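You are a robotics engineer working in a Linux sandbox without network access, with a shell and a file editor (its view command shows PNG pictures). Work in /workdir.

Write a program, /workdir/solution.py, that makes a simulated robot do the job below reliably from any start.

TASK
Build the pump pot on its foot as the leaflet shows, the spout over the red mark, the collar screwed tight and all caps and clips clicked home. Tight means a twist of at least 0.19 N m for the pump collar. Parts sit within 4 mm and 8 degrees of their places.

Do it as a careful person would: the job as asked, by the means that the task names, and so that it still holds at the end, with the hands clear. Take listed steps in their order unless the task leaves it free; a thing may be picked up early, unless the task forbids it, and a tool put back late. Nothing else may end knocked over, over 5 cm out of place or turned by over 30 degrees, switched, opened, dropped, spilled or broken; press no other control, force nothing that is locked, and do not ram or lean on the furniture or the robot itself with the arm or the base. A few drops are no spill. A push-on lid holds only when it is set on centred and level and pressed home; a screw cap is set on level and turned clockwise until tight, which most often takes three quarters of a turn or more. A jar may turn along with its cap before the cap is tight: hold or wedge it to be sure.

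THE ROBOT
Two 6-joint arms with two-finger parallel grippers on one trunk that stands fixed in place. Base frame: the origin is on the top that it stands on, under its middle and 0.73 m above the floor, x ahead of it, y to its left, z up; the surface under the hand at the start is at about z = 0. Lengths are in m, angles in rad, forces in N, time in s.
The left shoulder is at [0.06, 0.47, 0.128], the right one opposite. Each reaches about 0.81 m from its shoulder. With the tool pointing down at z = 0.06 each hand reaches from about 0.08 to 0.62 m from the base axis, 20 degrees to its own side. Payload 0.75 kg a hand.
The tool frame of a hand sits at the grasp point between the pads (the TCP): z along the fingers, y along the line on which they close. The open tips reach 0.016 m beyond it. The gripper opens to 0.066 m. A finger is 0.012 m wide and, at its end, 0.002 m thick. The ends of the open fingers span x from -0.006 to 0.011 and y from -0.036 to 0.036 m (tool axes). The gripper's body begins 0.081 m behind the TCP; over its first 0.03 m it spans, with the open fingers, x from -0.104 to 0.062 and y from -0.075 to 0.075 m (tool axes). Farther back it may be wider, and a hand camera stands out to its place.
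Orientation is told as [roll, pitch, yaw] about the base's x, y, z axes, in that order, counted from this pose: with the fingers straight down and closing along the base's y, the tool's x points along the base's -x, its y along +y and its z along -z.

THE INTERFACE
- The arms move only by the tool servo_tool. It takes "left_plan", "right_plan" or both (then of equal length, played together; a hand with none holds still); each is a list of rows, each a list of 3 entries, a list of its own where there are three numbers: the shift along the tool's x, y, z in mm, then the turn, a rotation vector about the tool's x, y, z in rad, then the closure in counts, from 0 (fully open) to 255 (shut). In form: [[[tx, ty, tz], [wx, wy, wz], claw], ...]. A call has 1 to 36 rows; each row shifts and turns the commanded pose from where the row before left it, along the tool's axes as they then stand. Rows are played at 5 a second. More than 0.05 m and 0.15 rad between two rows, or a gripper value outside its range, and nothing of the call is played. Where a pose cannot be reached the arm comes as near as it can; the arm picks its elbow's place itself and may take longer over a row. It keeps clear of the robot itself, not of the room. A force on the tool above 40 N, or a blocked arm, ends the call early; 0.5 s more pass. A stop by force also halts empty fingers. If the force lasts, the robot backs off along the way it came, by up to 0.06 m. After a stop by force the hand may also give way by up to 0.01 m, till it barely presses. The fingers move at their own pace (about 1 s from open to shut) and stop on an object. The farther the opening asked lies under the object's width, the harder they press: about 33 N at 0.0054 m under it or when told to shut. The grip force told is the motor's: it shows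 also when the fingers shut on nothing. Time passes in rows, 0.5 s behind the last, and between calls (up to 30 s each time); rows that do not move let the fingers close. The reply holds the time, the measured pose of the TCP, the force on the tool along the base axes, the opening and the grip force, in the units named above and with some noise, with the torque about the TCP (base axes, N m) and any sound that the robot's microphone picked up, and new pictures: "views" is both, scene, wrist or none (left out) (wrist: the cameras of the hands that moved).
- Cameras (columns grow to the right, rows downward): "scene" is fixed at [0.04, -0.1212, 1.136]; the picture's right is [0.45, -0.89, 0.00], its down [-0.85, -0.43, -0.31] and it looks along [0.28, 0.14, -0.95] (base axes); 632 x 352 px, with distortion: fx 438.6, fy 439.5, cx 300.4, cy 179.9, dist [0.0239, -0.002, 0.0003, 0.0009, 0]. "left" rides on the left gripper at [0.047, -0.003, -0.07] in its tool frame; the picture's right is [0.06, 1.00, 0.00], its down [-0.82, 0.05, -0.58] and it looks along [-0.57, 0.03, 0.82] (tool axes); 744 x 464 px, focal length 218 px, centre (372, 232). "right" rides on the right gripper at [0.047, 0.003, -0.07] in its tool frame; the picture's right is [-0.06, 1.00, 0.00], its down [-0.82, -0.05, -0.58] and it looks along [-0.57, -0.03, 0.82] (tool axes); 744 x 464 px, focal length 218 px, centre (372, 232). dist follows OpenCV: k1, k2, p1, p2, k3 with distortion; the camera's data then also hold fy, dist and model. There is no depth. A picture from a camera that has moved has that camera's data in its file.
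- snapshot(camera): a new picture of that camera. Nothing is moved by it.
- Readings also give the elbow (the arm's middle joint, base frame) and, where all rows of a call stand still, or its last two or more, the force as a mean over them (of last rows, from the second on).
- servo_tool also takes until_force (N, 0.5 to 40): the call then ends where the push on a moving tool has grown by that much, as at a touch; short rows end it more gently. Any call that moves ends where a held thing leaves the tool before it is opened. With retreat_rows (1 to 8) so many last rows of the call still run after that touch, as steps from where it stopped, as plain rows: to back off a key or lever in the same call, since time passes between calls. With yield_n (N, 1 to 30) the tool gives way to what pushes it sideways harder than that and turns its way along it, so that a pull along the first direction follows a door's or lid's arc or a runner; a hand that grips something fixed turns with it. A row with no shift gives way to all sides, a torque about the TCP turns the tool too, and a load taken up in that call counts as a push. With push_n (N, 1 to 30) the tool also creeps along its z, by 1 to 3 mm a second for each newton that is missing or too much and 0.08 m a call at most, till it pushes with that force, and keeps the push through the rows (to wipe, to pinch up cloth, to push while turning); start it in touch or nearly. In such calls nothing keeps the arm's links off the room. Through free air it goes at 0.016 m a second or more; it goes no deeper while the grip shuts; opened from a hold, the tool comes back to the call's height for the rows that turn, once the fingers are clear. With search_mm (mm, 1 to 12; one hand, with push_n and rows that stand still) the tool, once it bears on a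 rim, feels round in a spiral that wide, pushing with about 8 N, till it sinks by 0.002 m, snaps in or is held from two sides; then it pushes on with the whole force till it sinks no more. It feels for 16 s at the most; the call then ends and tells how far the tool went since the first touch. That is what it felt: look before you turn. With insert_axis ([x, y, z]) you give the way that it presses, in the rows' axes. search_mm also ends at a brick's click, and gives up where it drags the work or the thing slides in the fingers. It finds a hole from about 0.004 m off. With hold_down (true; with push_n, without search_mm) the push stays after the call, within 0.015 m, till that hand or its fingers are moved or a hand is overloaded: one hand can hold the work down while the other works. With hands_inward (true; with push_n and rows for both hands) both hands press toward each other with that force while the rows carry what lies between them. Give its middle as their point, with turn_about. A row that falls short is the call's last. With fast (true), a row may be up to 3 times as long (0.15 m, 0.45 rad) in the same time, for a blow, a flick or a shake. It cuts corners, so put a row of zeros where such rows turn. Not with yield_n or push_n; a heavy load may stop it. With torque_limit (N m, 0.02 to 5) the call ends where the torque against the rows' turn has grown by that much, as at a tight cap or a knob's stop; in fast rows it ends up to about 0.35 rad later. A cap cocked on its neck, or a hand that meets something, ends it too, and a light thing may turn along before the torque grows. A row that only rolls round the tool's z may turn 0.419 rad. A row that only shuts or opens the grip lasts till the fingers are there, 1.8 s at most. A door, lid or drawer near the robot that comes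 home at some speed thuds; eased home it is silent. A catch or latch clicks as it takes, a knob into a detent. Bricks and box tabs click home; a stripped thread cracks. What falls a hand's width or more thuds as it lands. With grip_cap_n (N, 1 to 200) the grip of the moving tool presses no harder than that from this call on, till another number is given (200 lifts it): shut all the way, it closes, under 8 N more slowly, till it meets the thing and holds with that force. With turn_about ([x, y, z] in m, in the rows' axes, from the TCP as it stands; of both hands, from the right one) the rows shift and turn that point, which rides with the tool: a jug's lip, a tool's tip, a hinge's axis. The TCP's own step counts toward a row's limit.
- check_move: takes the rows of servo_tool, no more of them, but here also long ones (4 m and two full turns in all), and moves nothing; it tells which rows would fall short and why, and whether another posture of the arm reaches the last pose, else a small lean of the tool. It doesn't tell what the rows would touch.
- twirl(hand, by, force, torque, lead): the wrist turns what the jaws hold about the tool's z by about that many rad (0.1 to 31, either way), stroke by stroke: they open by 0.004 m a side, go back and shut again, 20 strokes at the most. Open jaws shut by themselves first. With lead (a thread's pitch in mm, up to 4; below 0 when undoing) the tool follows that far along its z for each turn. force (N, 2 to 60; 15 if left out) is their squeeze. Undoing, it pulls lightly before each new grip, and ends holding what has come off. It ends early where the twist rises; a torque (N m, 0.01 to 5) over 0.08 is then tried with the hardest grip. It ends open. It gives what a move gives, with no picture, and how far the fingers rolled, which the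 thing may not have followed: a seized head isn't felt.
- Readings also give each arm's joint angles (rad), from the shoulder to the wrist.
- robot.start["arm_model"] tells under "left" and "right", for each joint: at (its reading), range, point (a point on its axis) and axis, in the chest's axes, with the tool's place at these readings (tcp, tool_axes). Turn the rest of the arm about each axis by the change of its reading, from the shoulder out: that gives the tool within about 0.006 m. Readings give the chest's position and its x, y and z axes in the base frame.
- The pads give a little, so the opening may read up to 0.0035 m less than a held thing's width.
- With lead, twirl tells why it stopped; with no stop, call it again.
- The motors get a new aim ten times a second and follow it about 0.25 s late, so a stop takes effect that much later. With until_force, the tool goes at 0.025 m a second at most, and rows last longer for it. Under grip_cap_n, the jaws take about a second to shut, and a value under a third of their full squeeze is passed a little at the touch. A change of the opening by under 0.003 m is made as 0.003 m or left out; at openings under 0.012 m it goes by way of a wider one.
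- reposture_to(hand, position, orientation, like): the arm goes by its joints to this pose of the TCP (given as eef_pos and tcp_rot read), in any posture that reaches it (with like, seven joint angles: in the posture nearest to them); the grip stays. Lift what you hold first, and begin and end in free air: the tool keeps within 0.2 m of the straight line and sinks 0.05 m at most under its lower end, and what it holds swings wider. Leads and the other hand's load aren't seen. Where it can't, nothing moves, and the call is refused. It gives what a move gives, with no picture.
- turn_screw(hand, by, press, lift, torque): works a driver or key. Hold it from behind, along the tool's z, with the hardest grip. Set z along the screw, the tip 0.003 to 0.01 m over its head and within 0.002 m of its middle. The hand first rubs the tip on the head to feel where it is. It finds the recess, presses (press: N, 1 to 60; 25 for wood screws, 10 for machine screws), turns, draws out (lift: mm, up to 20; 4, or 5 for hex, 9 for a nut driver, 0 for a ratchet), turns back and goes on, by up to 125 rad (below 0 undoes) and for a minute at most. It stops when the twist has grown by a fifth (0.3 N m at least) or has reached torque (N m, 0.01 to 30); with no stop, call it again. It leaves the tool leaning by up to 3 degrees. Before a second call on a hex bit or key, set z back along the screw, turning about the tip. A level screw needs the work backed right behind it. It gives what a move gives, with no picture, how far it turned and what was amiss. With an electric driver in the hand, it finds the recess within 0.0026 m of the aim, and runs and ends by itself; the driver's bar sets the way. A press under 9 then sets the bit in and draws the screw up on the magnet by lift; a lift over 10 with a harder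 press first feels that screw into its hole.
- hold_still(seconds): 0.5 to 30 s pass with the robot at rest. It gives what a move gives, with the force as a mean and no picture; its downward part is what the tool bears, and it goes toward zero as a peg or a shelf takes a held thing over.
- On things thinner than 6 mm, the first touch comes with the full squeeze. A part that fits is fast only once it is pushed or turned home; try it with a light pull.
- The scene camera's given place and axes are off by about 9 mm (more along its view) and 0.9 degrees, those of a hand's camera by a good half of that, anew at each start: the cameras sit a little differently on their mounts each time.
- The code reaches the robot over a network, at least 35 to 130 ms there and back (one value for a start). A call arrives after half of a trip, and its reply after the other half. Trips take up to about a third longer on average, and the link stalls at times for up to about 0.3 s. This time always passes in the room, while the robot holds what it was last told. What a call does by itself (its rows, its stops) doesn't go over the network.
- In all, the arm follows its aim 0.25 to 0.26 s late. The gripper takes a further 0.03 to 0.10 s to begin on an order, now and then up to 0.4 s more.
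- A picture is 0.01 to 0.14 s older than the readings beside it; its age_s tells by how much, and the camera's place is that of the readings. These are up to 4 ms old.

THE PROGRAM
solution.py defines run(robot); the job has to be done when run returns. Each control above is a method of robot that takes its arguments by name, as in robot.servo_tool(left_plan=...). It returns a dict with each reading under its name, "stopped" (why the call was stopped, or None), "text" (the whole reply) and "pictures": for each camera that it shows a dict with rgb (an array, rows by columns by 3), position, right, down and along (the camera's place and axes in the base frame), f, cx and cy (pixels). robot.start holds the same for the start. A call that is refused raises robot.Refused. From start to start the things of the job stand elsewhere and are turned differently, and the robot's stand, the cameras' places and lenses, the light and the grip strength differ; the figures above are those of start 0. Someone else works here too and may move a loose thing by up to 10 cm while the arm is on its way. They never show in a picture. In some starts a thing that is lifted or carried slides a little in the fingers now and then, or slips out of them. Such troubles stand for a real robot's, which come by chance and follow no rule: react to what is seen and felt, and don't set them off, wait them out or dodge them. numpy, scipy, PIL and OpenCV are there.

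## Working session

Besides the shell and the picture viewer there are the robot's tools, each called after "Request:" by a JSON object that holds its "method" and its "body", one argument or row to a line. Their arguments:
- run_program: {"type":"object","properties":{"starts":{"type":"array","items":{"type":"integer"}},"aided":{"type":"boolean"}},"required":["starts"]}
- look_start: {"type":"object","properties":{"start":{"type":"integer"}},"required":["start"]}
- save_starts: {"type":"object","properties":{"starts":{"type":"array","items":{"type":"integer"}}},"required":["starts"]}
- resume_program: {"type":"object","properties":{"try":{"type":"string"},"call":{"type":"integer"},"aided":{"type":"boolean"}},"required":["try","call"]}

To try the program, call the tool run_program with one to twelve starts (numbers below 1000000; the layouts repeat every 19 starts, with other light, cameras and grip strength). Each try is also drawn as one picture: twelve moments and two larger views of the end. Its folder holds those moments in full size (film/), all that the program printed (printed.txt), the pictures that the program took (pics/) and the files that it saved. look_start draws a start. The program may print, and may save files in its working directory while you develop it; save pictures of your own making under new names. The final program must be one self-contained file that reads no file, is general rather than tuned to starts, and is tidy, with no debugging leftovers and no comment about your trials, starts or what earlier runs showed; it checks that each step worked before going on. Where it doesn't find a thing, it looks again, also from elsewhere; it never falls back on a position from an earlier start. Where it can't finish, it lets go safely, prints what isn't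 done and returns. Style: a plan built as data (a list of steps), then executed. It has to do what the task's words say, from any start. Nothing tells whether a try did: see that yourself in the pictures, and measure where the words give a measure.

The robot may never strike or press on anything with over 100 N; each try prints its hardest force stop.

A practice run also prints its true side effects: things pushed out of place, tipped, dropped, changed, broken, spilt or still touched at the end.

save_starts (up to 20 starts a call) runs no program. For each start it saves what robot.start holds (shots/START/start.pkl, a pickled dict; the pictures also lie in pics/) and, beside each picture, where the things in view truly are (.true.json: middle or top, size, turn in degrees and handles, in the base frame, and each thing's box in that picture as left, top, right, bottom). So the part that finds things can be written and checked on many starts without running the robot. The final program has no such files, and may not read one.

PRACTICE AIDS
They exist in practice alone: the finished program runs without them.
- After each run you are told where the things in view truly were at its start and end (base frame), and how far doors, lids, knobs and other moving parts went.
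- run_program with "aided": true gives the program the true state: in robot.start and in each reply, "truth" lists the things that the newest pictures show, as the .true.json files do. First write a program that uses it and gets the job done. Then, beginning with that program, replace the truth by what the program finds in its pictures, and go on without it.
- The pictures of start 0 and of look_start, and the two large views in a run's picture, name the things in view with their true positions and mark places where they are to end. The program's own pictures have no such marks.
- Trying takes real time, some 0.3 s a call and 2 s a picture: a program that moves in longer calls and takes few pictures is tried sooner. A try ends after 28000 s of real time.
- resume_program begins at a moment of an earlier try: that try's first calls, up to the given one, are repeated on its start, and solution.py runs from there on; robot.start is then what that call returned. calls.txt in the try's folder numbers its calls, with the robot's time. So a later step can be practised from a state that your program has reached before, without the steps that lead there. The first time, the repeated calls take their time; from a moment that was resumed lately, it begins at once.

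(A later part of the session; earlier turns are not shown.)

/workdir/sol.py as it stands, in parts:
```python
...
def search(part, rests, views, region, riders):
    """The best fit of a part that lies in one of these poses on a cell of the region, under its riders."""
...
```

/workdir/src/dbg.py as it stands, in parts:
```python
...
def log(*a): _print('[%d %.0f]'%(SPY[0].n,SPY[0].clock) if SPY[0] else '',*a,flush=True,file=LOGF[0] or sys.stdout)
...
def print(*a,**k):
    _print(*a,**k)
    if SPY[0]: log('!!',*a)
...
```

```bash
cd /workdir && cat > t24.py <<'E'
import re,glob,sys
# t24.py RUN step : compact trace of the presses in a step
for f in sorted(glob.glob('runs/%s*/log.txt'%sys.argv[1])):
    on=False;out=[]
    for l in open(f):
        if '=====' in l: on=l.split()[3]==sys.argv[2]
        if not on: continue
        m=re.search(r'   at \[(.*?)\] (\S+)° F \[(.*?)\]',l)
        if m: p=[float(x) for x in m[1].split()];F=float(m[3].split()[2]);out.append('%.1f:%.0f'%(p[2],F)) if F>5 else 0
        elif 'heard' in l: out.append(l.split('heard:')[1].strip().upper())
        elif '] lower' in l: p=re.search(r'\[([^\]]*)\] F',l[8:])[1].split();out.append('|(%s,%s)'%(p[0],p[1]))
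        elif 'next_move' in l: out=['p'+l.split('pitch ')[1].split()[0]] if len(sys.argv)<4 else out+['\n   p'+l.split('pitch ')[1].split()[0]]
        elif '!!' in l: out.append('!!')
    print(f[14:16],' '.join(out)[:1500])
E
python t24.py 035 11
```

```text
19 p15 9.2:6 9.0:13 |(-0.2,-0.5) 1.8:7 |(-0.4,-0.4) 1.6:7 1.3:10 0.6:13 0.5:14 SNAP -0.4:18 |(-3.1,-0.)
21 p15 2.3:6 2.1:7 |(-0.1,-0.1) 1.9:12 1.9:9 1.5:15 1.5:11 1.4:16 SNAP 0.4:14 |(-0.1,-1.8)
22 p0 1.5:5 1.3:6 1.0:10 |(-0.4,-0.3) 0.9:11 0.5:15 SNAP -0.2:10 |(-1.6,0.1)
25 p0 1.8:5 1.6:6 1.5:6 1.4:10 |(-0.5,-1.1) 1.3:6 1.1:10 0.9:11 SNAP 0.1:17 |(-2.3,-0.7)
26 p0 2.4:7 |(0.8,-0.) 2.0:6 1.8:9 1.7:14 1.6:18 1.5:20 1.4:25 1.2:28 1.1:30 |(2.,0.) 1.4:10 1.5:11 1.5:10 1.3:13 SNAP 0.7:20 |(1.3,-0.)
28 p0 1.5:6 1.0:14 |(-1.1,-1.4) 0.9:15 0.9:10 SNAP -0.6:18 |(-2.2,-1.)
29 p15 9.4:8 9.4:8 |(-0.5,-0.5) 2.5:8 2.1:12 |(-0.8,0.4) 2.1:8 1.9:11 1.4:16 SNAP 0.3:19 |(-3.,-0.3)
30 p15 2.1:8 1.8:13 |(-0.7,0.9) 1.6:14 1.6:14 SNAP 0.5:16 |(-0.8,0.4)
32 
34 p45 1.6:6 1.5:6 SNAP 0.5:14 |(-0.1,-0.1)
35 p15 1.2:7 1.0:13 |(0.5,-0.1) 0.9:12 0.8:13 0.6:14 SNAP -0.2:14 |(0.9,0.5)
36 p0 16.2:7 |(1.5,-0.5) 15.3:8 |(0.3,0.) 14.1:6 14.3:7 |(1.7,-1.8) 13.3:8 |(0.8,-0.1) 12.9:8 |(-0.7,0.6) 13.7:8 |(1.,-1.) 13.3:7 |(-0.4,-0.1) 11.1:6 11.3:6 11.2:7 |(0.1,0.7) 10.9:11 |(0.5,-0.2) 10.8:5 10.9:6 11.0:7 |(1.,-0.8) 10.4:6 10.7:6 10.1:14 |(1.,0.7) 10.5:5 10.4:11 |(-0.2,-0.4) 10.4:5 10.6:5 10.5:7 |(0.1,0.2) 10.6:7 |(0.3,-0.2) 13.5:6 10.5:17 |(1.6,-0.1) 10.3:9 |(1.2,0.2) !! 10.1:10 10.2:14 |(0.8,0.8) 9.6:5 9.8:7 |(0.,0.8) 9.7:5 9.8:6 9.6:8 |(-0.4,-0.) 9.5:12 |(0.5,1.1) 9.9:5 10.0:6 10.1:7 |(-0.1,-0.5) 9.9:6 10.3:7 |(-0.4,-0.4) 10.0:6 9.8:12 |(-0.2,-0.3) 10.1:5 10.4:6 10.5:7 |(-0.5,0.6) 10.0:6 9.9:7 |(0.5,-1.2) 10.2:6 10.4:5 9.6:16 |(0.6,0.7) 10.1:6 10.2:6 9.9:13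 |(-0.2,-0.2) 10.2:5 10.3:6 10.0:9 |(-0.7,-0.2) 9.9:13 9.9:15 |(0.3,0.4) 10.1:6 9.9:14 |(0.1,-0.) 10.0:7 |(0.3,-0.4) 12.6:5 10.5:6 10.4:6 10.5:7 |(0.1,-1.) !! 10.0:11 10.0:15 |(1.4,-0.1) 10.4:5 9.7:17 |(1.1,0.6) 9.8:8 9.8:14 |(1.3,0.7) 9.9:14 |(1.1,0.9) 0.6:7 |(1.,0.1) !! !! !!
```

```bash
cd /workdir && python t24.py 035 6; python t24.py 035 9; python t24.py 035 18
```

```text
19 p15 19.7:8 |(0.4,0.6) 19.6:5 19.1:12 18.6:13 17.7:17 16.5:7 0.4:6 -0.3:12 -1.2:16 -1.4:16 -1.8:22 -2.0:22 -2.7:26 -3.2:26 -5.8:26 -6.2:30 |(-6.8,3.4) -4.5:8 -3.7:6 -4.9:10 -5.3:20 -5.5:20 -5.7:22 -7.0:26 -7.1:27 -8.7:29 -9.0:24 -9.0:27 -9.2:25 -9.3:28 -9.4:29 |(-6.6,2.5)
21 p0 19.3:8 17.4:8 16.9:11 |(0.5,0.8) 16.4:9 16.0:9 0.7:14 0.1:17 -0.3:19 -0.6:22 -0.7:19 -1.0:25 -1.5:31 |(1.2,2.6) -0.6:14 -0.4:12 -0.5:16 -0.6:18 -0.8:20 -1.2:25 -1.7:28 -2.1:30 |(1.7,3.)
22 p15 0.6:11 |(-0.3,-0.2) 0.6:11 0.4:12 -0.7:18 -0.9:20 -1.1:19 -1.4:24 -2.7:21 -4.7:24 -5.1:24 -6.4:24 -9.6:25 |(-1.7,6.) |(-1.7,6.)
25 p15 1.4:12 |(0.3,-1.1) 1.4:10 0.9:11 0.7:13 0.1:17 -0.4:22 -0.8:24 -3.1:26 -3.6:27 -3.7:27 -3.8:25 -4.2:26 -8.8:25 -13.3:27 |(-6.4,4.4) |(-6.4,4.4)
26 p15 -0.3:9 -0.8:18 |(0.5,0.4) -0.9:16 -1.0:15 -1.2:17 -1.4:20 -1.6:25 -2.2:27 -3.6:30 -4.2:27 -5.3:28 -8.5:25 -8.7:27 -10.6:26 |(0.,5.1) |(0.,5.1)
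28 p15 0.4:14 |(0.4,-0.1) 0.5:13 0.4:16 -0.6:19 -0.8:19 -0.9:24 -1.5:28 -1.6:29 |(-1.9,1.9) -0.7:12 -0.5:13 -0.6:14 -0.6:18 -1.2:19 -1.7:29 |(-1.7,1.9)
29 p30 21.9:7 |(-0.2,-0.7) 18.9:7 18.9:7 |(1.8,-0.9) 18.7:5 18.1:12 17.7:12 16.8:16 16.6:16 -2.5:8 -2.3:9 -2.4:8 -4.3:16 -4.6:19 -4.8:24 -5.6:24 -5.8:27 -9.9:26 |(3.7,8.5) |(3.7,8.5)
30 p30 !! 19.5:7 19.3:12 |(0.3,0.4) 18.9:13 0.1:9 -0.4:10 -0.5:13 -1.6:18 -2.0:18 -2.4:21 -3.1:26 -4.2:28 -4.2:25 -4.5:30 |(4.1,-6.3) -0.4:7 -1.6:8 -1.9:11 -2.1:16 -2.3:17 -2.7:18 -3.4:22 -3.7:26 -4.1:27 -4.5:31 |(2.2,-5.8)
32 p15 0.6:12 0.5:15 |(0.1,3.5) 0.4:12 0.3:13 -0.1:13 -0.3:17 -1.3:23 -1.5:23 -2.1:28 -3.4:27 -5.6:28 -6.2:28 -8.9:25 -10.8:26 |(-9.7,-2.3) |(-9.7,-2.3)
34 p30 20.7:9 19.9:10 19.7:8 |(-0.9,-1.) 19.7:6 18.7:11 17.3:12 17.7:7 -0.2:12 -0.0:12 -0.6:11 -0.8:13 -1.0:19 -1.4:18 -1.8:20 -2.1:22 -3.0:21 -3.1:25 -3.3:31 |(-8.9,1.3) -0.2:10 -0.6:7 -1.9:17 -2.3:21 -2.7:20 -2.9:24 -3.6:28 -3.6:28 -3.8:27 -4.3:29 |(-9.6,1.8)
35 p30 18.9:6 0.4:6 -0.5:11 -0.7:13 |(1.6,0.4) -0.7:12 -0.8:12 -1.4:14 -1.8:15 -2.2:18 -2.7:22 -3.2:24 -4.2:29 -5.4:30 -5.3:29 |(5.,6.4) -2.5:9 -2.9:9 -4.0:19 -4.2:19 -4.4:22 -5.3:30 -5.5:28 -5.8:28 -6.6:31 |(4.8,6.6)
36 p15 0.9:7 |(1.2,1.6) 0.7:8 0.5:8 -0.1:12 -0.8:14 -1.1:16 -1.7:22 -2.3:22 -2.9:26 -3.3:27 -5.2:24 -7.7:27 -8.9:25 -10.3:25 |(1.2,-6.5) |(1.2,-6.5)
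19 p30 1.8:11 |(0.3,0.8) 2.0:10 1.9:13 1.7:14 1.6:15 1.2:20 SNAP 0.1:22 |(-0.4,-0.7) 0.7:7 0.6:8 0.5:18 0.4:21 SNAP -0.5:17 |(-0.4,-0.6)
21 p45 8.7:5 1.8:6 1.6:11 |(2.7,1.6) 1.7:9 1.7:9 1.4:12 1.1:16 1.0:18 SNAP -0.1:18 |(0.5,-1.2) 0.6:7 0.5:9 0.5:11 0.3:15 0.1:20 0.0:19 SNAP -1.0:26 |(0.7,-1.5)
22 p45 2.1:6 2.0:6 1.8:7 |(1.6,-1.7) 1.8:5 1.8:7 1.7:10 1.7:12 1.2:15 1.4:16 SNAP 0.4:23 |(-0.2,0.4) SNAP |(0.5,0.9)
25 p30 2.1:13 2.1:14 |(1.1,0.8) 2.1:6 1.9:9 2.0:12 1.8:11 1.8:15 1.6:15 1.3:20 SNAP, SNAP -1.2:24 |(0.3,-1.7)
26 p0 2.1:13 |(0.2,0.1) 1.8:15 1.7:18 1.6:19 1.4:22 SNAP 0.6:22 |(1.,-1.) 0.8:14 0.8:14 0.8:14 0.7:17 0.6:21 SNAP -0.5:24 |(0.6,-0.6)
28 p45 2.3:7 |(0.8,-2.2) 2.1:8 1.6:7 0.9:8 -0.2:11 -0.4:16 -0.4:20 SNAP -1.4:21 |(-0.1,-0.1) -1.0:5 -1.1:7 -1.4:11 -1.4:15 -1.4:17 -1.4:21 SNAP -2.3:22 |(0.,-0.1)
29 p30 2.6:5 2.4:9 |(-0.3,-0.1) 2.5:5 2.3:8 2.1:7 2.0:10 1.9:15 SNAP, SNAP -0.3:24 |(0.4,0.1)
30 p30 2.1:6 1.8:8 |(1.1,-0.3) 1.7:7 1.6:8 1.5:13 1.4:17 SNAP 0.3:16 |(0.1,-1.8) 0.6:6 0.4:9 0.4:10 0.3:16 0.1:21 SNAP -0.2:15 |(0.6,-1.1)
32 
34 p15 2.3:7 |(-0.2,-0.1) 2.3:8 2.2:12 2.1:18 2.0:14 1.9:17 SNAP, SNAP -0.1:23 |(-0.3,0.2)
35 p30 1.5:9 |(0.4,0.6) 1.4:7 1.3:12 1.2:14 1.3:17 SNAP 0.0:18 |(-0.6,-1.5) 0.0:7 0.3:10 0.2:15 0.3:18 0.1:19 SNAP -0.9:25 |(-0.2,-1.1)
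36 p15 1.3:5 1.0:6 0.9:10 |(0.4,0.) 1.0:6 0.9:8 0.8:9 0.7:16 0.5:20 SNAP -0.5:22 |(0.9,0.4) -0.3:11 -0.4:13 -0.5:15 -0.5:17 -0.6:20 -0.7:25 SNAP -1.8:23 |(-1.2,-0.6)
19 p30 12.1:6 12.1:9 |(0.4,-1.5) 12.1:6 11.4:7 |(-1.2,0.7) 12.5:6 9.7:12 8.2:11 7.0:15 POP 1.0:12 1.0:8 |(0.1,0.1) 0.9:8 0.8:11 0.8:12 0.3:16 0.3:21 0.2:24 SNAP -0.6:30 |(-0.9,1.1)
21 p20 10.7:6 9.8:6 9.3:6 1.2:5 0.9:8 |(0.3,-1.5) 0.7:9 0.3:9 0.3:16 0.2:16 0.1:22 SNAP -0.9:29 |(1.2,-1.)
22 p35 14.5:7 13.6:9 13.5:8 |(0.4,-1.5) 13.3:10 |(0.3,-1.) 2.2:5 1.5:10 |(-0.4,-0.) 1.6:6 1.5:6 1.3:8 1.3:12 1.2:17 SNAP 0.9:15 |(-1.9,0.4)
25 p30 12.4:5 12.2:6 12.3:8 |(0.4,-1.2) 2.2:8 2.1:8 |(2.1,0.6) 2.1:6 2.0:10 1.9:11 1.9:16 1.8:20 1.5:20 SNAP 0.7:28 |(0.7,1.3)
26 p20 9.2:6 8.8:6 -0.5:8 |(0.,-0.5) -0.7:7 -0.8:8 -0.7:10 -0.9:19 -0.9:19 -0.9:18 -0.9:20 -1.1:19 SNAP -1.9:23 |(0.1,1.)
28 p20 13.9:6 13.0:7 4.2:7 |(-0.4,0.2) 4.3:6 4.2:5 4.2:12 4.1:15 4.0:20 4.0:21 SNAP 3.0:22 |(-0.3,-0.5)
29 p30 12.2:6 11.1:7 6.1:5 2.2:6 2.1:6 1.7:13 |(-0.4,-0.4) 1.8:9 1.8:16 1.5:15 1.6:12 1.5:20 1.6:14 SNAP 0.4:24 |(-1.1,0.9)
30 p45 2.1:6 2.1:6 1.9:10 |(-0.,-0.4) 1.9:11 2.0:9 1.9:7 1.9:12 1.9:10 1.8:16 1.7:25 SNAP 0.8:25 |(-1.1,0.8)
32 
34 p45 2.6:8 2.4:12 |(1.,-2.) 2.4:7 2.4:10 2.4:13 2.2:14 2.3:22 SNAP 1.3:22 |(0.,0.8)
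35 p40 11.8:6 11.9:7 |(0.,-1.1) 10.9:5 10.7:6 10.5:7 |(0.2,-0.3) -0.1:9 |(2.3,0.7) -0.2:9 -0.4:8 -0.5:18 -0.6:20 -0.6:20 -0.7:24 SNAP -1.3:28 |(1.3,0.9)
36 
```

```bash
cd /workdir && ls -la v/*.png v/*.jpg 2>/dev/null | awk '{print $5,$9}' | column -c 200 | head -40; ls runs | tr '\n' ' '
```

```text
002_start1 003_start1 004_start0 005_start0 006_start1 006_start3 006_start6 007_start1 008_start1 009_start1 010_start1 011_start1 012_start1 013_start1 014_start1 015_start1 016_start1 017_start1 018_start1 019_start1 020_start1 021_start1 022_start1 023_start1 024_start1 025_start1 026_start1 027_start0 027_start13 027_start2 027_start4 027_start5 027_start7 027_start8 027_start9 028_start1 028_start10 028_start11 028_start12 028_start14 028_start15 028_start16 028_start17 028_start18 028_start3 028_start6 029_start1 030_start0 030_start1 030_start3 030_start7 030_start9 031_start0 031_start10 031_start12 031_start13 031_start2 031_start3 031_start5 031_start8 032_start0 032_start1 032_start10 032_start11 032_start12 032_start13 032_start14 032_start2 032_start4 032_start5 032_start6 032_start8 033_start1 033_start2 033_start3 034_start1 034_start2 034_start3 034_start4 035_start19 035_start21 035_start22 035_start25 035_start26 035_start28 035_start29 035_start30 035_start32 035_start34 035_start35 035_start36 bash: column: command not found
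```

```bash
cd /workdir && ls v | tr '\n' ' '; cat plan_leaf.py | head -30; ls runs/004_start0 runs/004_start0/pics runs/005_start0/pics runs/003_start1/pics | head -80 | tr '\n' ' '
```

```text
V1.pkl V2.pkl a.png all.txt b.png body.pkl c.png cal0.pkl cal1.pkl cal10.pkl cal11.pkl cal12.pkl cal13.pkl cal14.pkl cal15.pkl cal16.pkl cal17.pkl cal18.pkl cal2.pkl cal3.pkl cal4.pkl cal5.pkl cal6.pkl cal7.pkl cal8.pkl cal9.pkl col.pkl d0.png d1.png d10.png d11.png d12.png d13.png d14.png d15.png d16.png d17.png d18.png d2.png d3.png d4.png d5.png d6.png d7.png d8.png d9.png jackets.pkl k1.txt k2.txt leaf0.png leaf1.png leaf2.png leaf3.png o1.txt o2.txt s0.png s1.png s2.png s3.png sc0.png sc1.png sc2.png sc3.png scene0.pkl scene1.pkl scene10.pkl scene11.pkl scene12.pkl scene13.pkl scene14.pkl scene15.pkl scene16.pkl scene17.pkl scene18.pkl scene2.pkl scene3.pkl scene4.pkl scene5.pkl scene6.pkl scene7.pkl scene8.pkl scene9.pkl from base import *
rng=np.random.default_rng(0)
n=np.array([-0.866,0,0.5]);up=np.array([0.5,0,0.866]);b=np.array([0.485,0.262,0.135])
G=np.array([[0,y,0.016] for y in(-.036,.036)]+[[x,y,z] for x in(-.104,.07) for y in (-.075,.075) for z in (-.081,-.14)])
cam=np.array([.047,0,-.07]);al=np.array([-.57,0,.82]);dn=np.array([-.82,0,-.57])
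out=[]
for h,cols in (('left',(0,1,2)),('right',(3,4))):
  qp=None
  for col in cols:
    for row in (range(4) if col%2==0 else range(3,-1,-1)):
        P=b+up*(0.04+row*0.066)+[0,-(0.048+col*0.08),0]
        best=None
        for it in range(6000):
            pit=rng.uniform(-1.25,-0.3);yaw=rng.uniform(-.1,.1);roll=0
            R=rpy2R([0,pit,yaw])@Rz(roll)
            v=rng.uniform(-0.7,-0.5)
            d=R@(al+dn*v);dep=rng.uniform(0.05,0.25)
            p=P-d*dep-R@cam
            W=p+G@R.T
            if ((W-b)@n).min()<0.04 or W[:,2].min()<0.17: continue
            q=ik(h,p,R)
            if q is None or q[2]<0.55 or abs(q[4])<0.15 or (q<LO+.1).any() or (q>HI-.1).any(): continue
            sc=abs(d@n)/dep**2
            if best is None or sc>best[0]: best=(sc,p,R,q,dep)
        print(h,col,row,best[0]**.5*218*.089,best[1].round(3),R2rpy(best[2]).round(2),best[3].round(2))
        out.append((h,col,row,best[1].round(4).tolist(),R2rpy(best[2]).round(3).tolist()))
open('leafposes.py','w').write('POSES='+repr(out)+'\n')
runs/003_start1/pics: 000_left.json 000_left.png 000_right.json 000_right.png 000_scene.json 000_scene.png 009_right.json 009_right.png 010_right.json 010_right.png 011_right.json 011_right.png 012_right.json 012_right.png 015_scene.json 015_scene.png  runs/004_start0: S.pkl calls.txt film film.png pics printed.txt solution.py  runs/004_start0/pics: 000_left.json 000_left.png 000_right.json 000_right.png 000_scene.json 000_scene.png 005_left.json 005_left.png 007_left.json 007_left.png 009_left.json 009_left.png 012_left.json 012_left.png 014_left.json 014_left.png 017_left.json 017_left.png 019_left.json 019_left.png 021_left.json 021_left.png 024_left.json 024_left.png 026_left.json 026_left.png 029_left.json 029_left.png 031_left.json 031_left.png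 037_right.json 037_right.png 039_right.json 039_right.png 041_right.json 041_right.png 044_right.json 044_right.png 046_right.json 046_right.png 048_right.json 048_right.png 051_right.json 051_right.png 053_right.json 053_right.png  runs/005_start0/pics: 000_left.json 000_left.png 000_right.json 000_right.png 
```

View /workdir/v/leaf1.png

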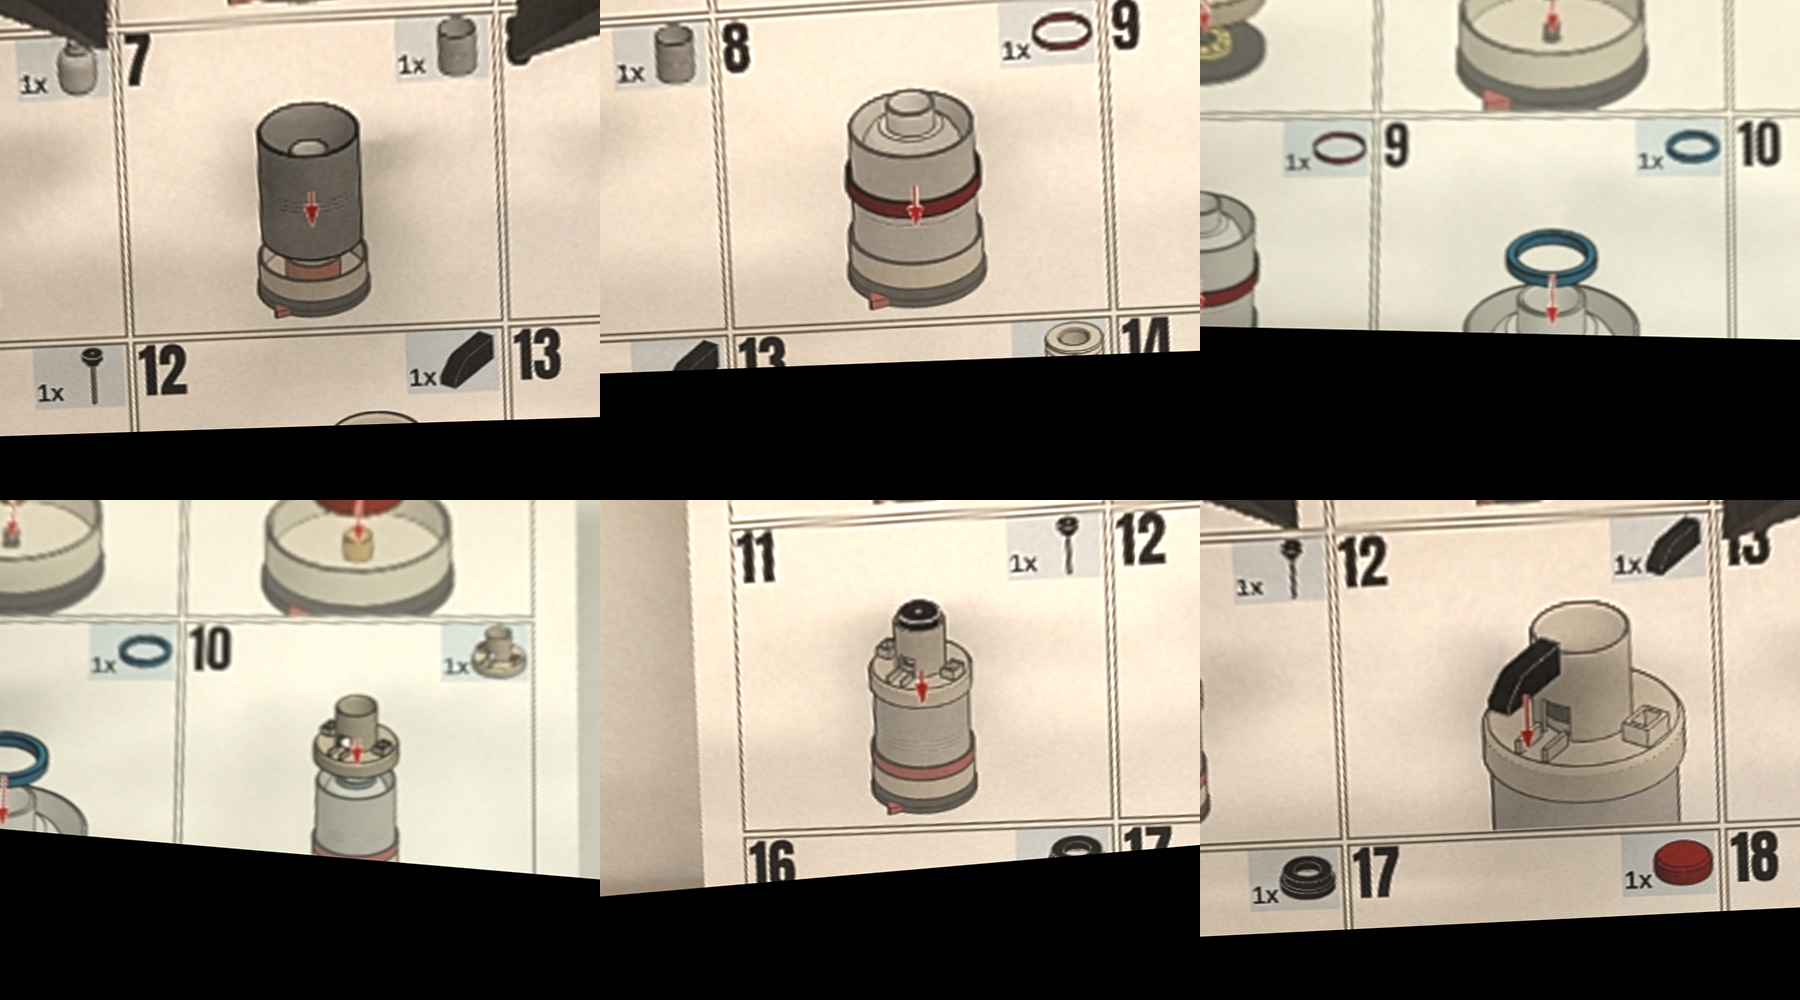

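View /workdir/v/leaf0.png

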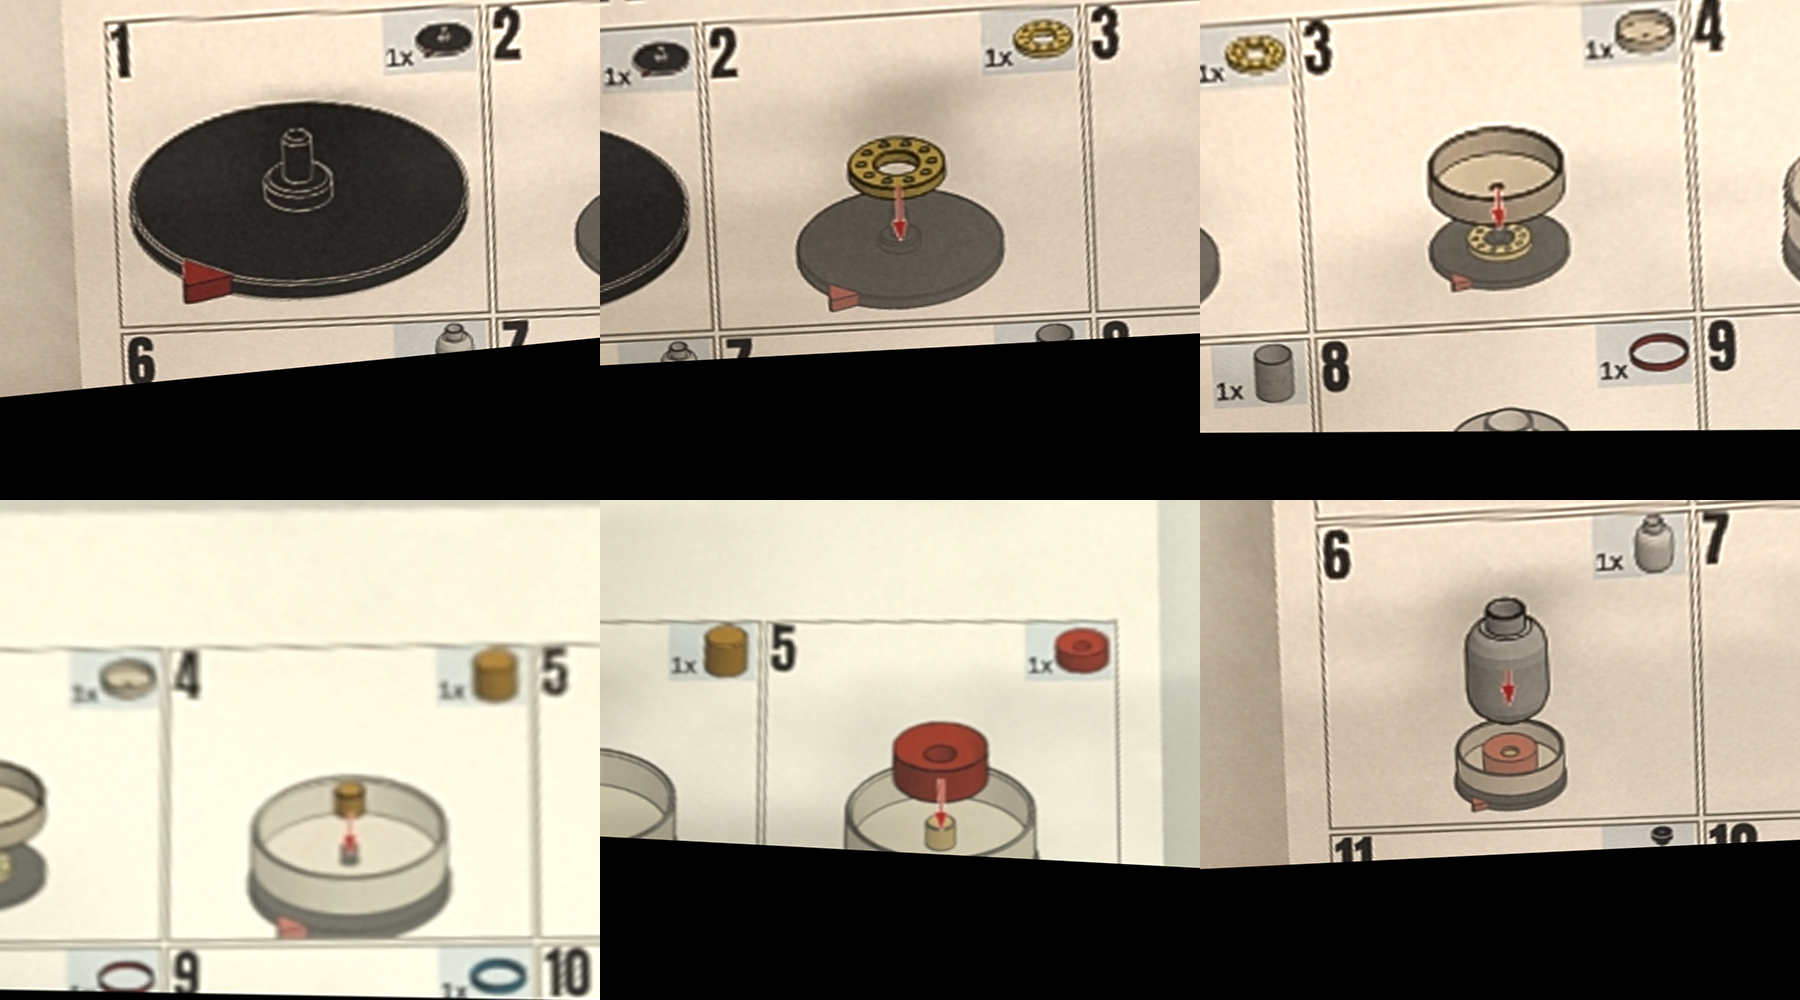

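```bash
cd /workdir && python - <<'E'
import cv2,glob,numpy as np
fs=[sorted(glob.glob('/workdir/runs/035_start34/fits/v%s*.png'%k))[0] for k in('0820','0863')]
cv2.imwrite('/workdir/v/a.png',np.hstack([cv2.resize((255*(cv2.imread(f)[60:300,240:500,::-1]/255.)**.6).astype('uint8'),None,fx=3,fy=3,interpolation=cv2.INTER_CUBIC) for f in fs]))
E
grep "^\[\(80[4-9]\|81[0-9]\|82[0-5]\) " runs/035_start34/log.txt | sed -e 's/  */ /g' | cut -c1-150
```

```text
[804 1077] fit approach spout m0.89 c0.89 n122 moved [0.1 0. 0. ]° [-0.1 0.3 0. ]mm mid [122.7 24.1 9.3] tilt 0.3 true [123. 28. 10.] 0 178.0
[808 1081] settle [-0.6 0.4 0.6] 0.3°
[809 1082] jaws right 12.8
[814 1086] fit take spout hand m0.84 c0.90 n142 moved [-1. -0.5 0.5]° [-0.4 0.7 -1. ]mm mid [123.8 20.7 46.1] tilt 1.5 true [124. 24. 47.] 1 178.0
[814 1086] fit take spout hand m0.89 c0.90 n148 moved [-1.1 2. 0.5]° [ 0.2 0.8 -4.2]mm mid [123.7 19.9 48.9] tilt 3.9 true [124. 24. 47.] 1 178.0
[817 1094] fit sight spout hand m0.90 c0.77 n98 moved [0.4 2.2 0.2]° [-0.9 -0. -1.2]mm mid [325.9 -48.2 199.1] tilt 2.6 true [324. -43. 199.] 0 91.0
[817 1094] fit sight spout hand m0.90 c0.77 n99 moved [0.5 2.3 0.2]° [-0.2 0. -2.1]mm mid [325.3 -48.2 200. ] tilt 2.6 true [324. -43. 199.] 0 91.0
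[817 1094] fit sight shoulder m0.75 c0.77 n444 moved [ 0.3 -0.3 0.4]° [0.5 0.2 0.8]mm mid [269.5 -48.4 182.9] tilt 0.4 true [269. -43. 182.] 1 91.0
[820 1097] fit sight spout hand m0.83 c0.72 n94 moved [-0.5 0.2 -0.1]° [ 0.1 0.1 -0.2]mm mid [326.3 -46.6 198. ] tilt 0.8 true [325. -42. 198.] 2 91.0
[820 1097] fit sight spout hand m0.83 c0.71 n95 moved [-0.8 0. -0.1]° [ 0.7 0.1 -0.9]mm mid [325.6 -46.5 198.7] tilt 1.0 true [325. -42. 198.] 2 91.0
[820 1097] fit sight shoulder m0.73 c0.77 n388 moved [-0.7 -0.2 0.6]° [0.1 1. 0.5]mm mid [269.8 -47.2 182.6] tilt 0.8 true [269. -43. 182.] 1 91.0
[825 1102] settle [-1.2 -0.3 2.2] 0.2°
```

View /workdir/v/a.png

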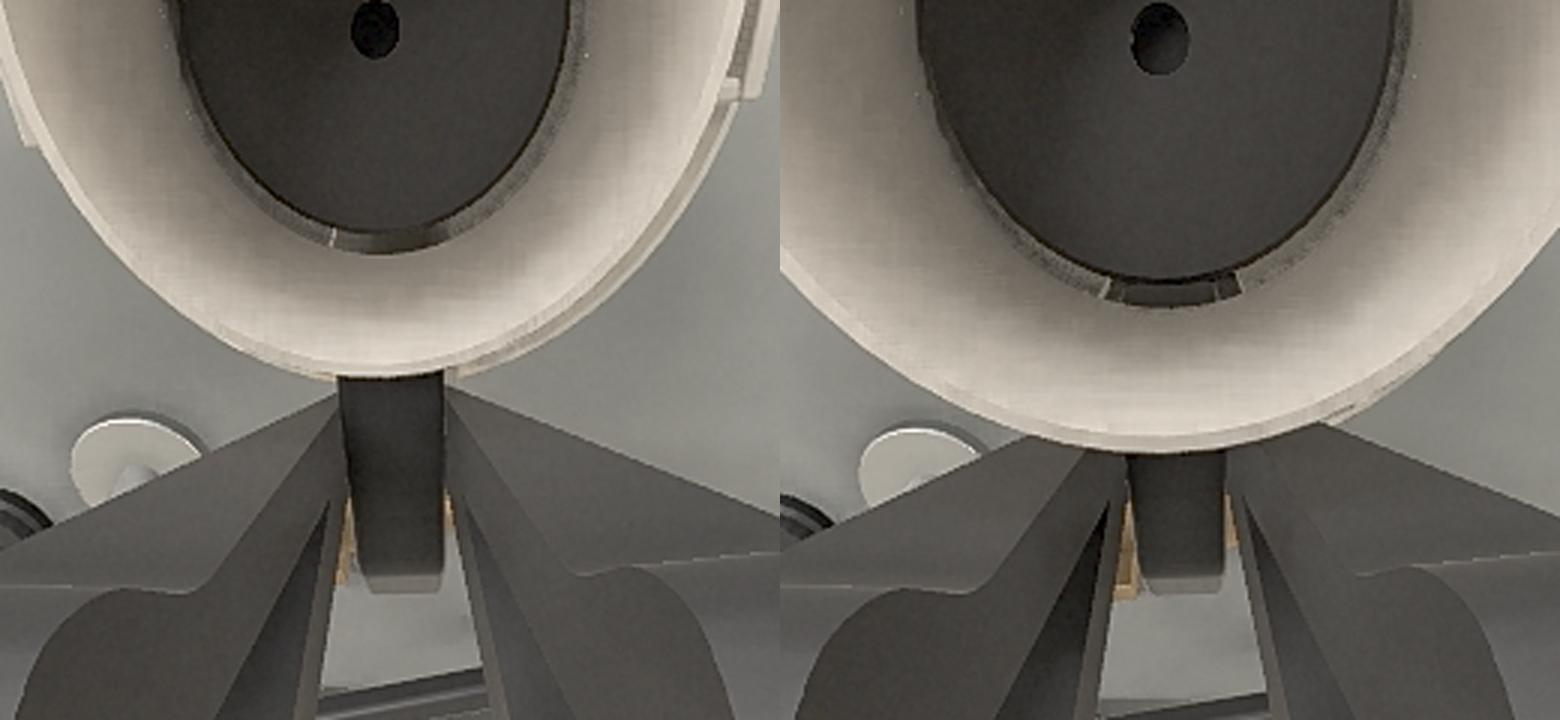

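```bash
cd /workdir && ./lg 035_start36 812 1312 | grep -v "lower 4\|spout hand" | cut -c1-150 | awk 'NR<22 || NR>30' | head -70
```

```text
[812 1087] >> heard: snap
[812 1087] lower 25 [1.2 -0.2 -0.2] F [4.5 2.6 20.7]
[814 1089] !! spout: the right arm cannot reach that far
[816 1091] next_move spout right w13 cost 5.1 pitch 0 stop None
[820 1098] approach spout m0.71 c0.84 n94 moved [-0. 0.2 0.3]° [-0.3 -0.9 0.1]mm mid [362.7 -48.4 173. ] tilt 0.5 true [364. -49. 174.] 0 102.0
[824 1102] approach spout m0.74 c0.87 n124 moved [-0. 0.1 -0.1]° [-0.2 -0.1 -0. ]mm mid [362.5 -48.5 173. ] tilt 0.5 true [364. -49. 174.] 0 102.0
[835 1114] >> heard: pop
[845 1130] lower 3 [1.6 0.7 0.4] F [1.2 2.2 11.4]
[850 1135] put_down spout m0.78 c0.85 n98 moved [0. -0.1 0.1]° [-0.6 0.3 -0.5]mm mid [149.1 72.5 8.8] tilt 0.1 true [152. 72. 10.] 0 87.0
[850 1135] next_move spout right w13 cost 3.6 pitch 0 stop None
[853 1139] approach spout m0.81 c0.85 n98 moved [0.1 0.6 0. ]° [0.2 -0.1 -0.1]mm mid [149.3 72.4 8.7] tilt 0.5 true [152. 72. 10.] 0 87.0
[857 1142] approach spout m0.81 c0.88 n124 moved [0. 0.2 -0. ]° [0.3 -0.1 0. ]mm mid [149.7 72.2 8.7] tilt 0.7 true [152. 72. 10.] 0 87.0
[871 1164] sight shoulder m0.43 c0.81 n261 moved [-0.5 -0.3 2.4]° [3.3 0.3 1.4]mm mid [310.3 -58.3 183.5] tilt 0.5 true [314. -58. 185.] 6 100.0
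[874 1167] sight shoulder m0.42 c0.84 n259 moved [-0.5 0.5 -0.1]° [1.5 -1.6 1. ]mm mid [312. -60.2 183.1] tilt 0.7 true [315. -60. 185.] 5 100.0
[884 1176] sight shoulder m0.48 c0.83 n290 moved [-0.3 -0.5 0.7]° [2. -0.2 2.5]mm mid [313.6 -60.7 184.6] tilt 0.6 true [313. -62. 185.] 5 99.0
[893 1184] sight shoulder m0.50 c0.82 n288 moved [-0.1 -0.3 -1.1]° [1. -0.1 3.1]mm mid [315. -61.1 185.2] tilt 0.3 true [314. -62. 185.] 5 99.0
[903 1194] sight shoulder m0.52 c0.82 n277 moved [0. -0.7 0. ]° [2. -0.7 2.2]mm mid [317.3 -61.9 184.3] tilt 0.7 true [317. -63. 184.] 4 97.0
[911 1201] sight shoulder m0.56 c0.84 n272 moved [0.4 -1.8 1.3]° [0.4 -0.9 1.2]mm mid [318.2 -62.7 183.3] tilt 1.9 true [319. -63. 183.] 3 95.0
[924 1214] sight shoulder m0.56 c0.86 n272 moved [0.3 -0.8 -0.8]° [0.9 -0.1 0.5]mm mid [320.5 -62.5 182.6] tilt 0.9 true [321. -63. 182.] 2 95.0
[934 1222] sight shoulder m0.63 c0.87 n271 moved [0.4 -1.5 -0.7]° [1. -0.1 0.4]mm mid [322. -62.4 182.5] tilt 1.5 true [323. -63. 182.] 2 95.0
[960 1245] sight shoulder m0.62 c0.87 n266 moved [0.4 -0.8 -0.7]° [0.2 0.5 -0.3]mm mid [323.3 -61.5 181.8] tilt 0.9 true [324. -62. 182.] 1 95.0
[1218 1507] !! spout: the spout does not go into its place
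[1238 1551] sight shoulder m0.58 c0.89 n251 moved [0. 0.1 1.6]° [-0.6 -0.3 -0.5]mm mid [324. -61.8 181.6] tilt 0.1 true [325. -62. 181.] 0 87.0
[1240 1553] sight shoulder m0.57 c0.89 n255 moved [0. 0. 3.1]° [0. -0.3 -0.2]mm mid [324. -62.1 181.9] tilt 0.0 true [325. -62. 181.] 0 87.0
[1257 1569] sight shoulder m0.61 c0.86 n249 moved [0.1 0.1 -0.5]° [0.2 -0.1 -0.5]mm mid [324.2 -62.2 181.6] tilt 0.1 true [325. -62. 181.] 0 87.0
[1290 1598] sight shoulder m0.62 c0.86 n260 moved [0.1 -0.2 0. ]° [-0.5 0.1 -0.2]mm mid [323.7 -62. 181.9] tilt 0.2 true [325. -62. 181.] 0 88.0
[1303 1621] lower 3 [1. 0.1 0.6] F [-0.5 0.4 6.7]
[1308 1626] put_down spout m0.89 c0.83 n83 moved [0.1 -0. -0.1]° [0.3 0.3 0. ]mm mid [206.5 30.6 9.3] tilt 0.1 true [208. 31. 10.] 0 -75.0
[1308 1626] !! spout: no hand can take the spout
[1312 1642] !! spout: no hand can take the spout
[1312 1642] !! GAVE UP 11 spout
```

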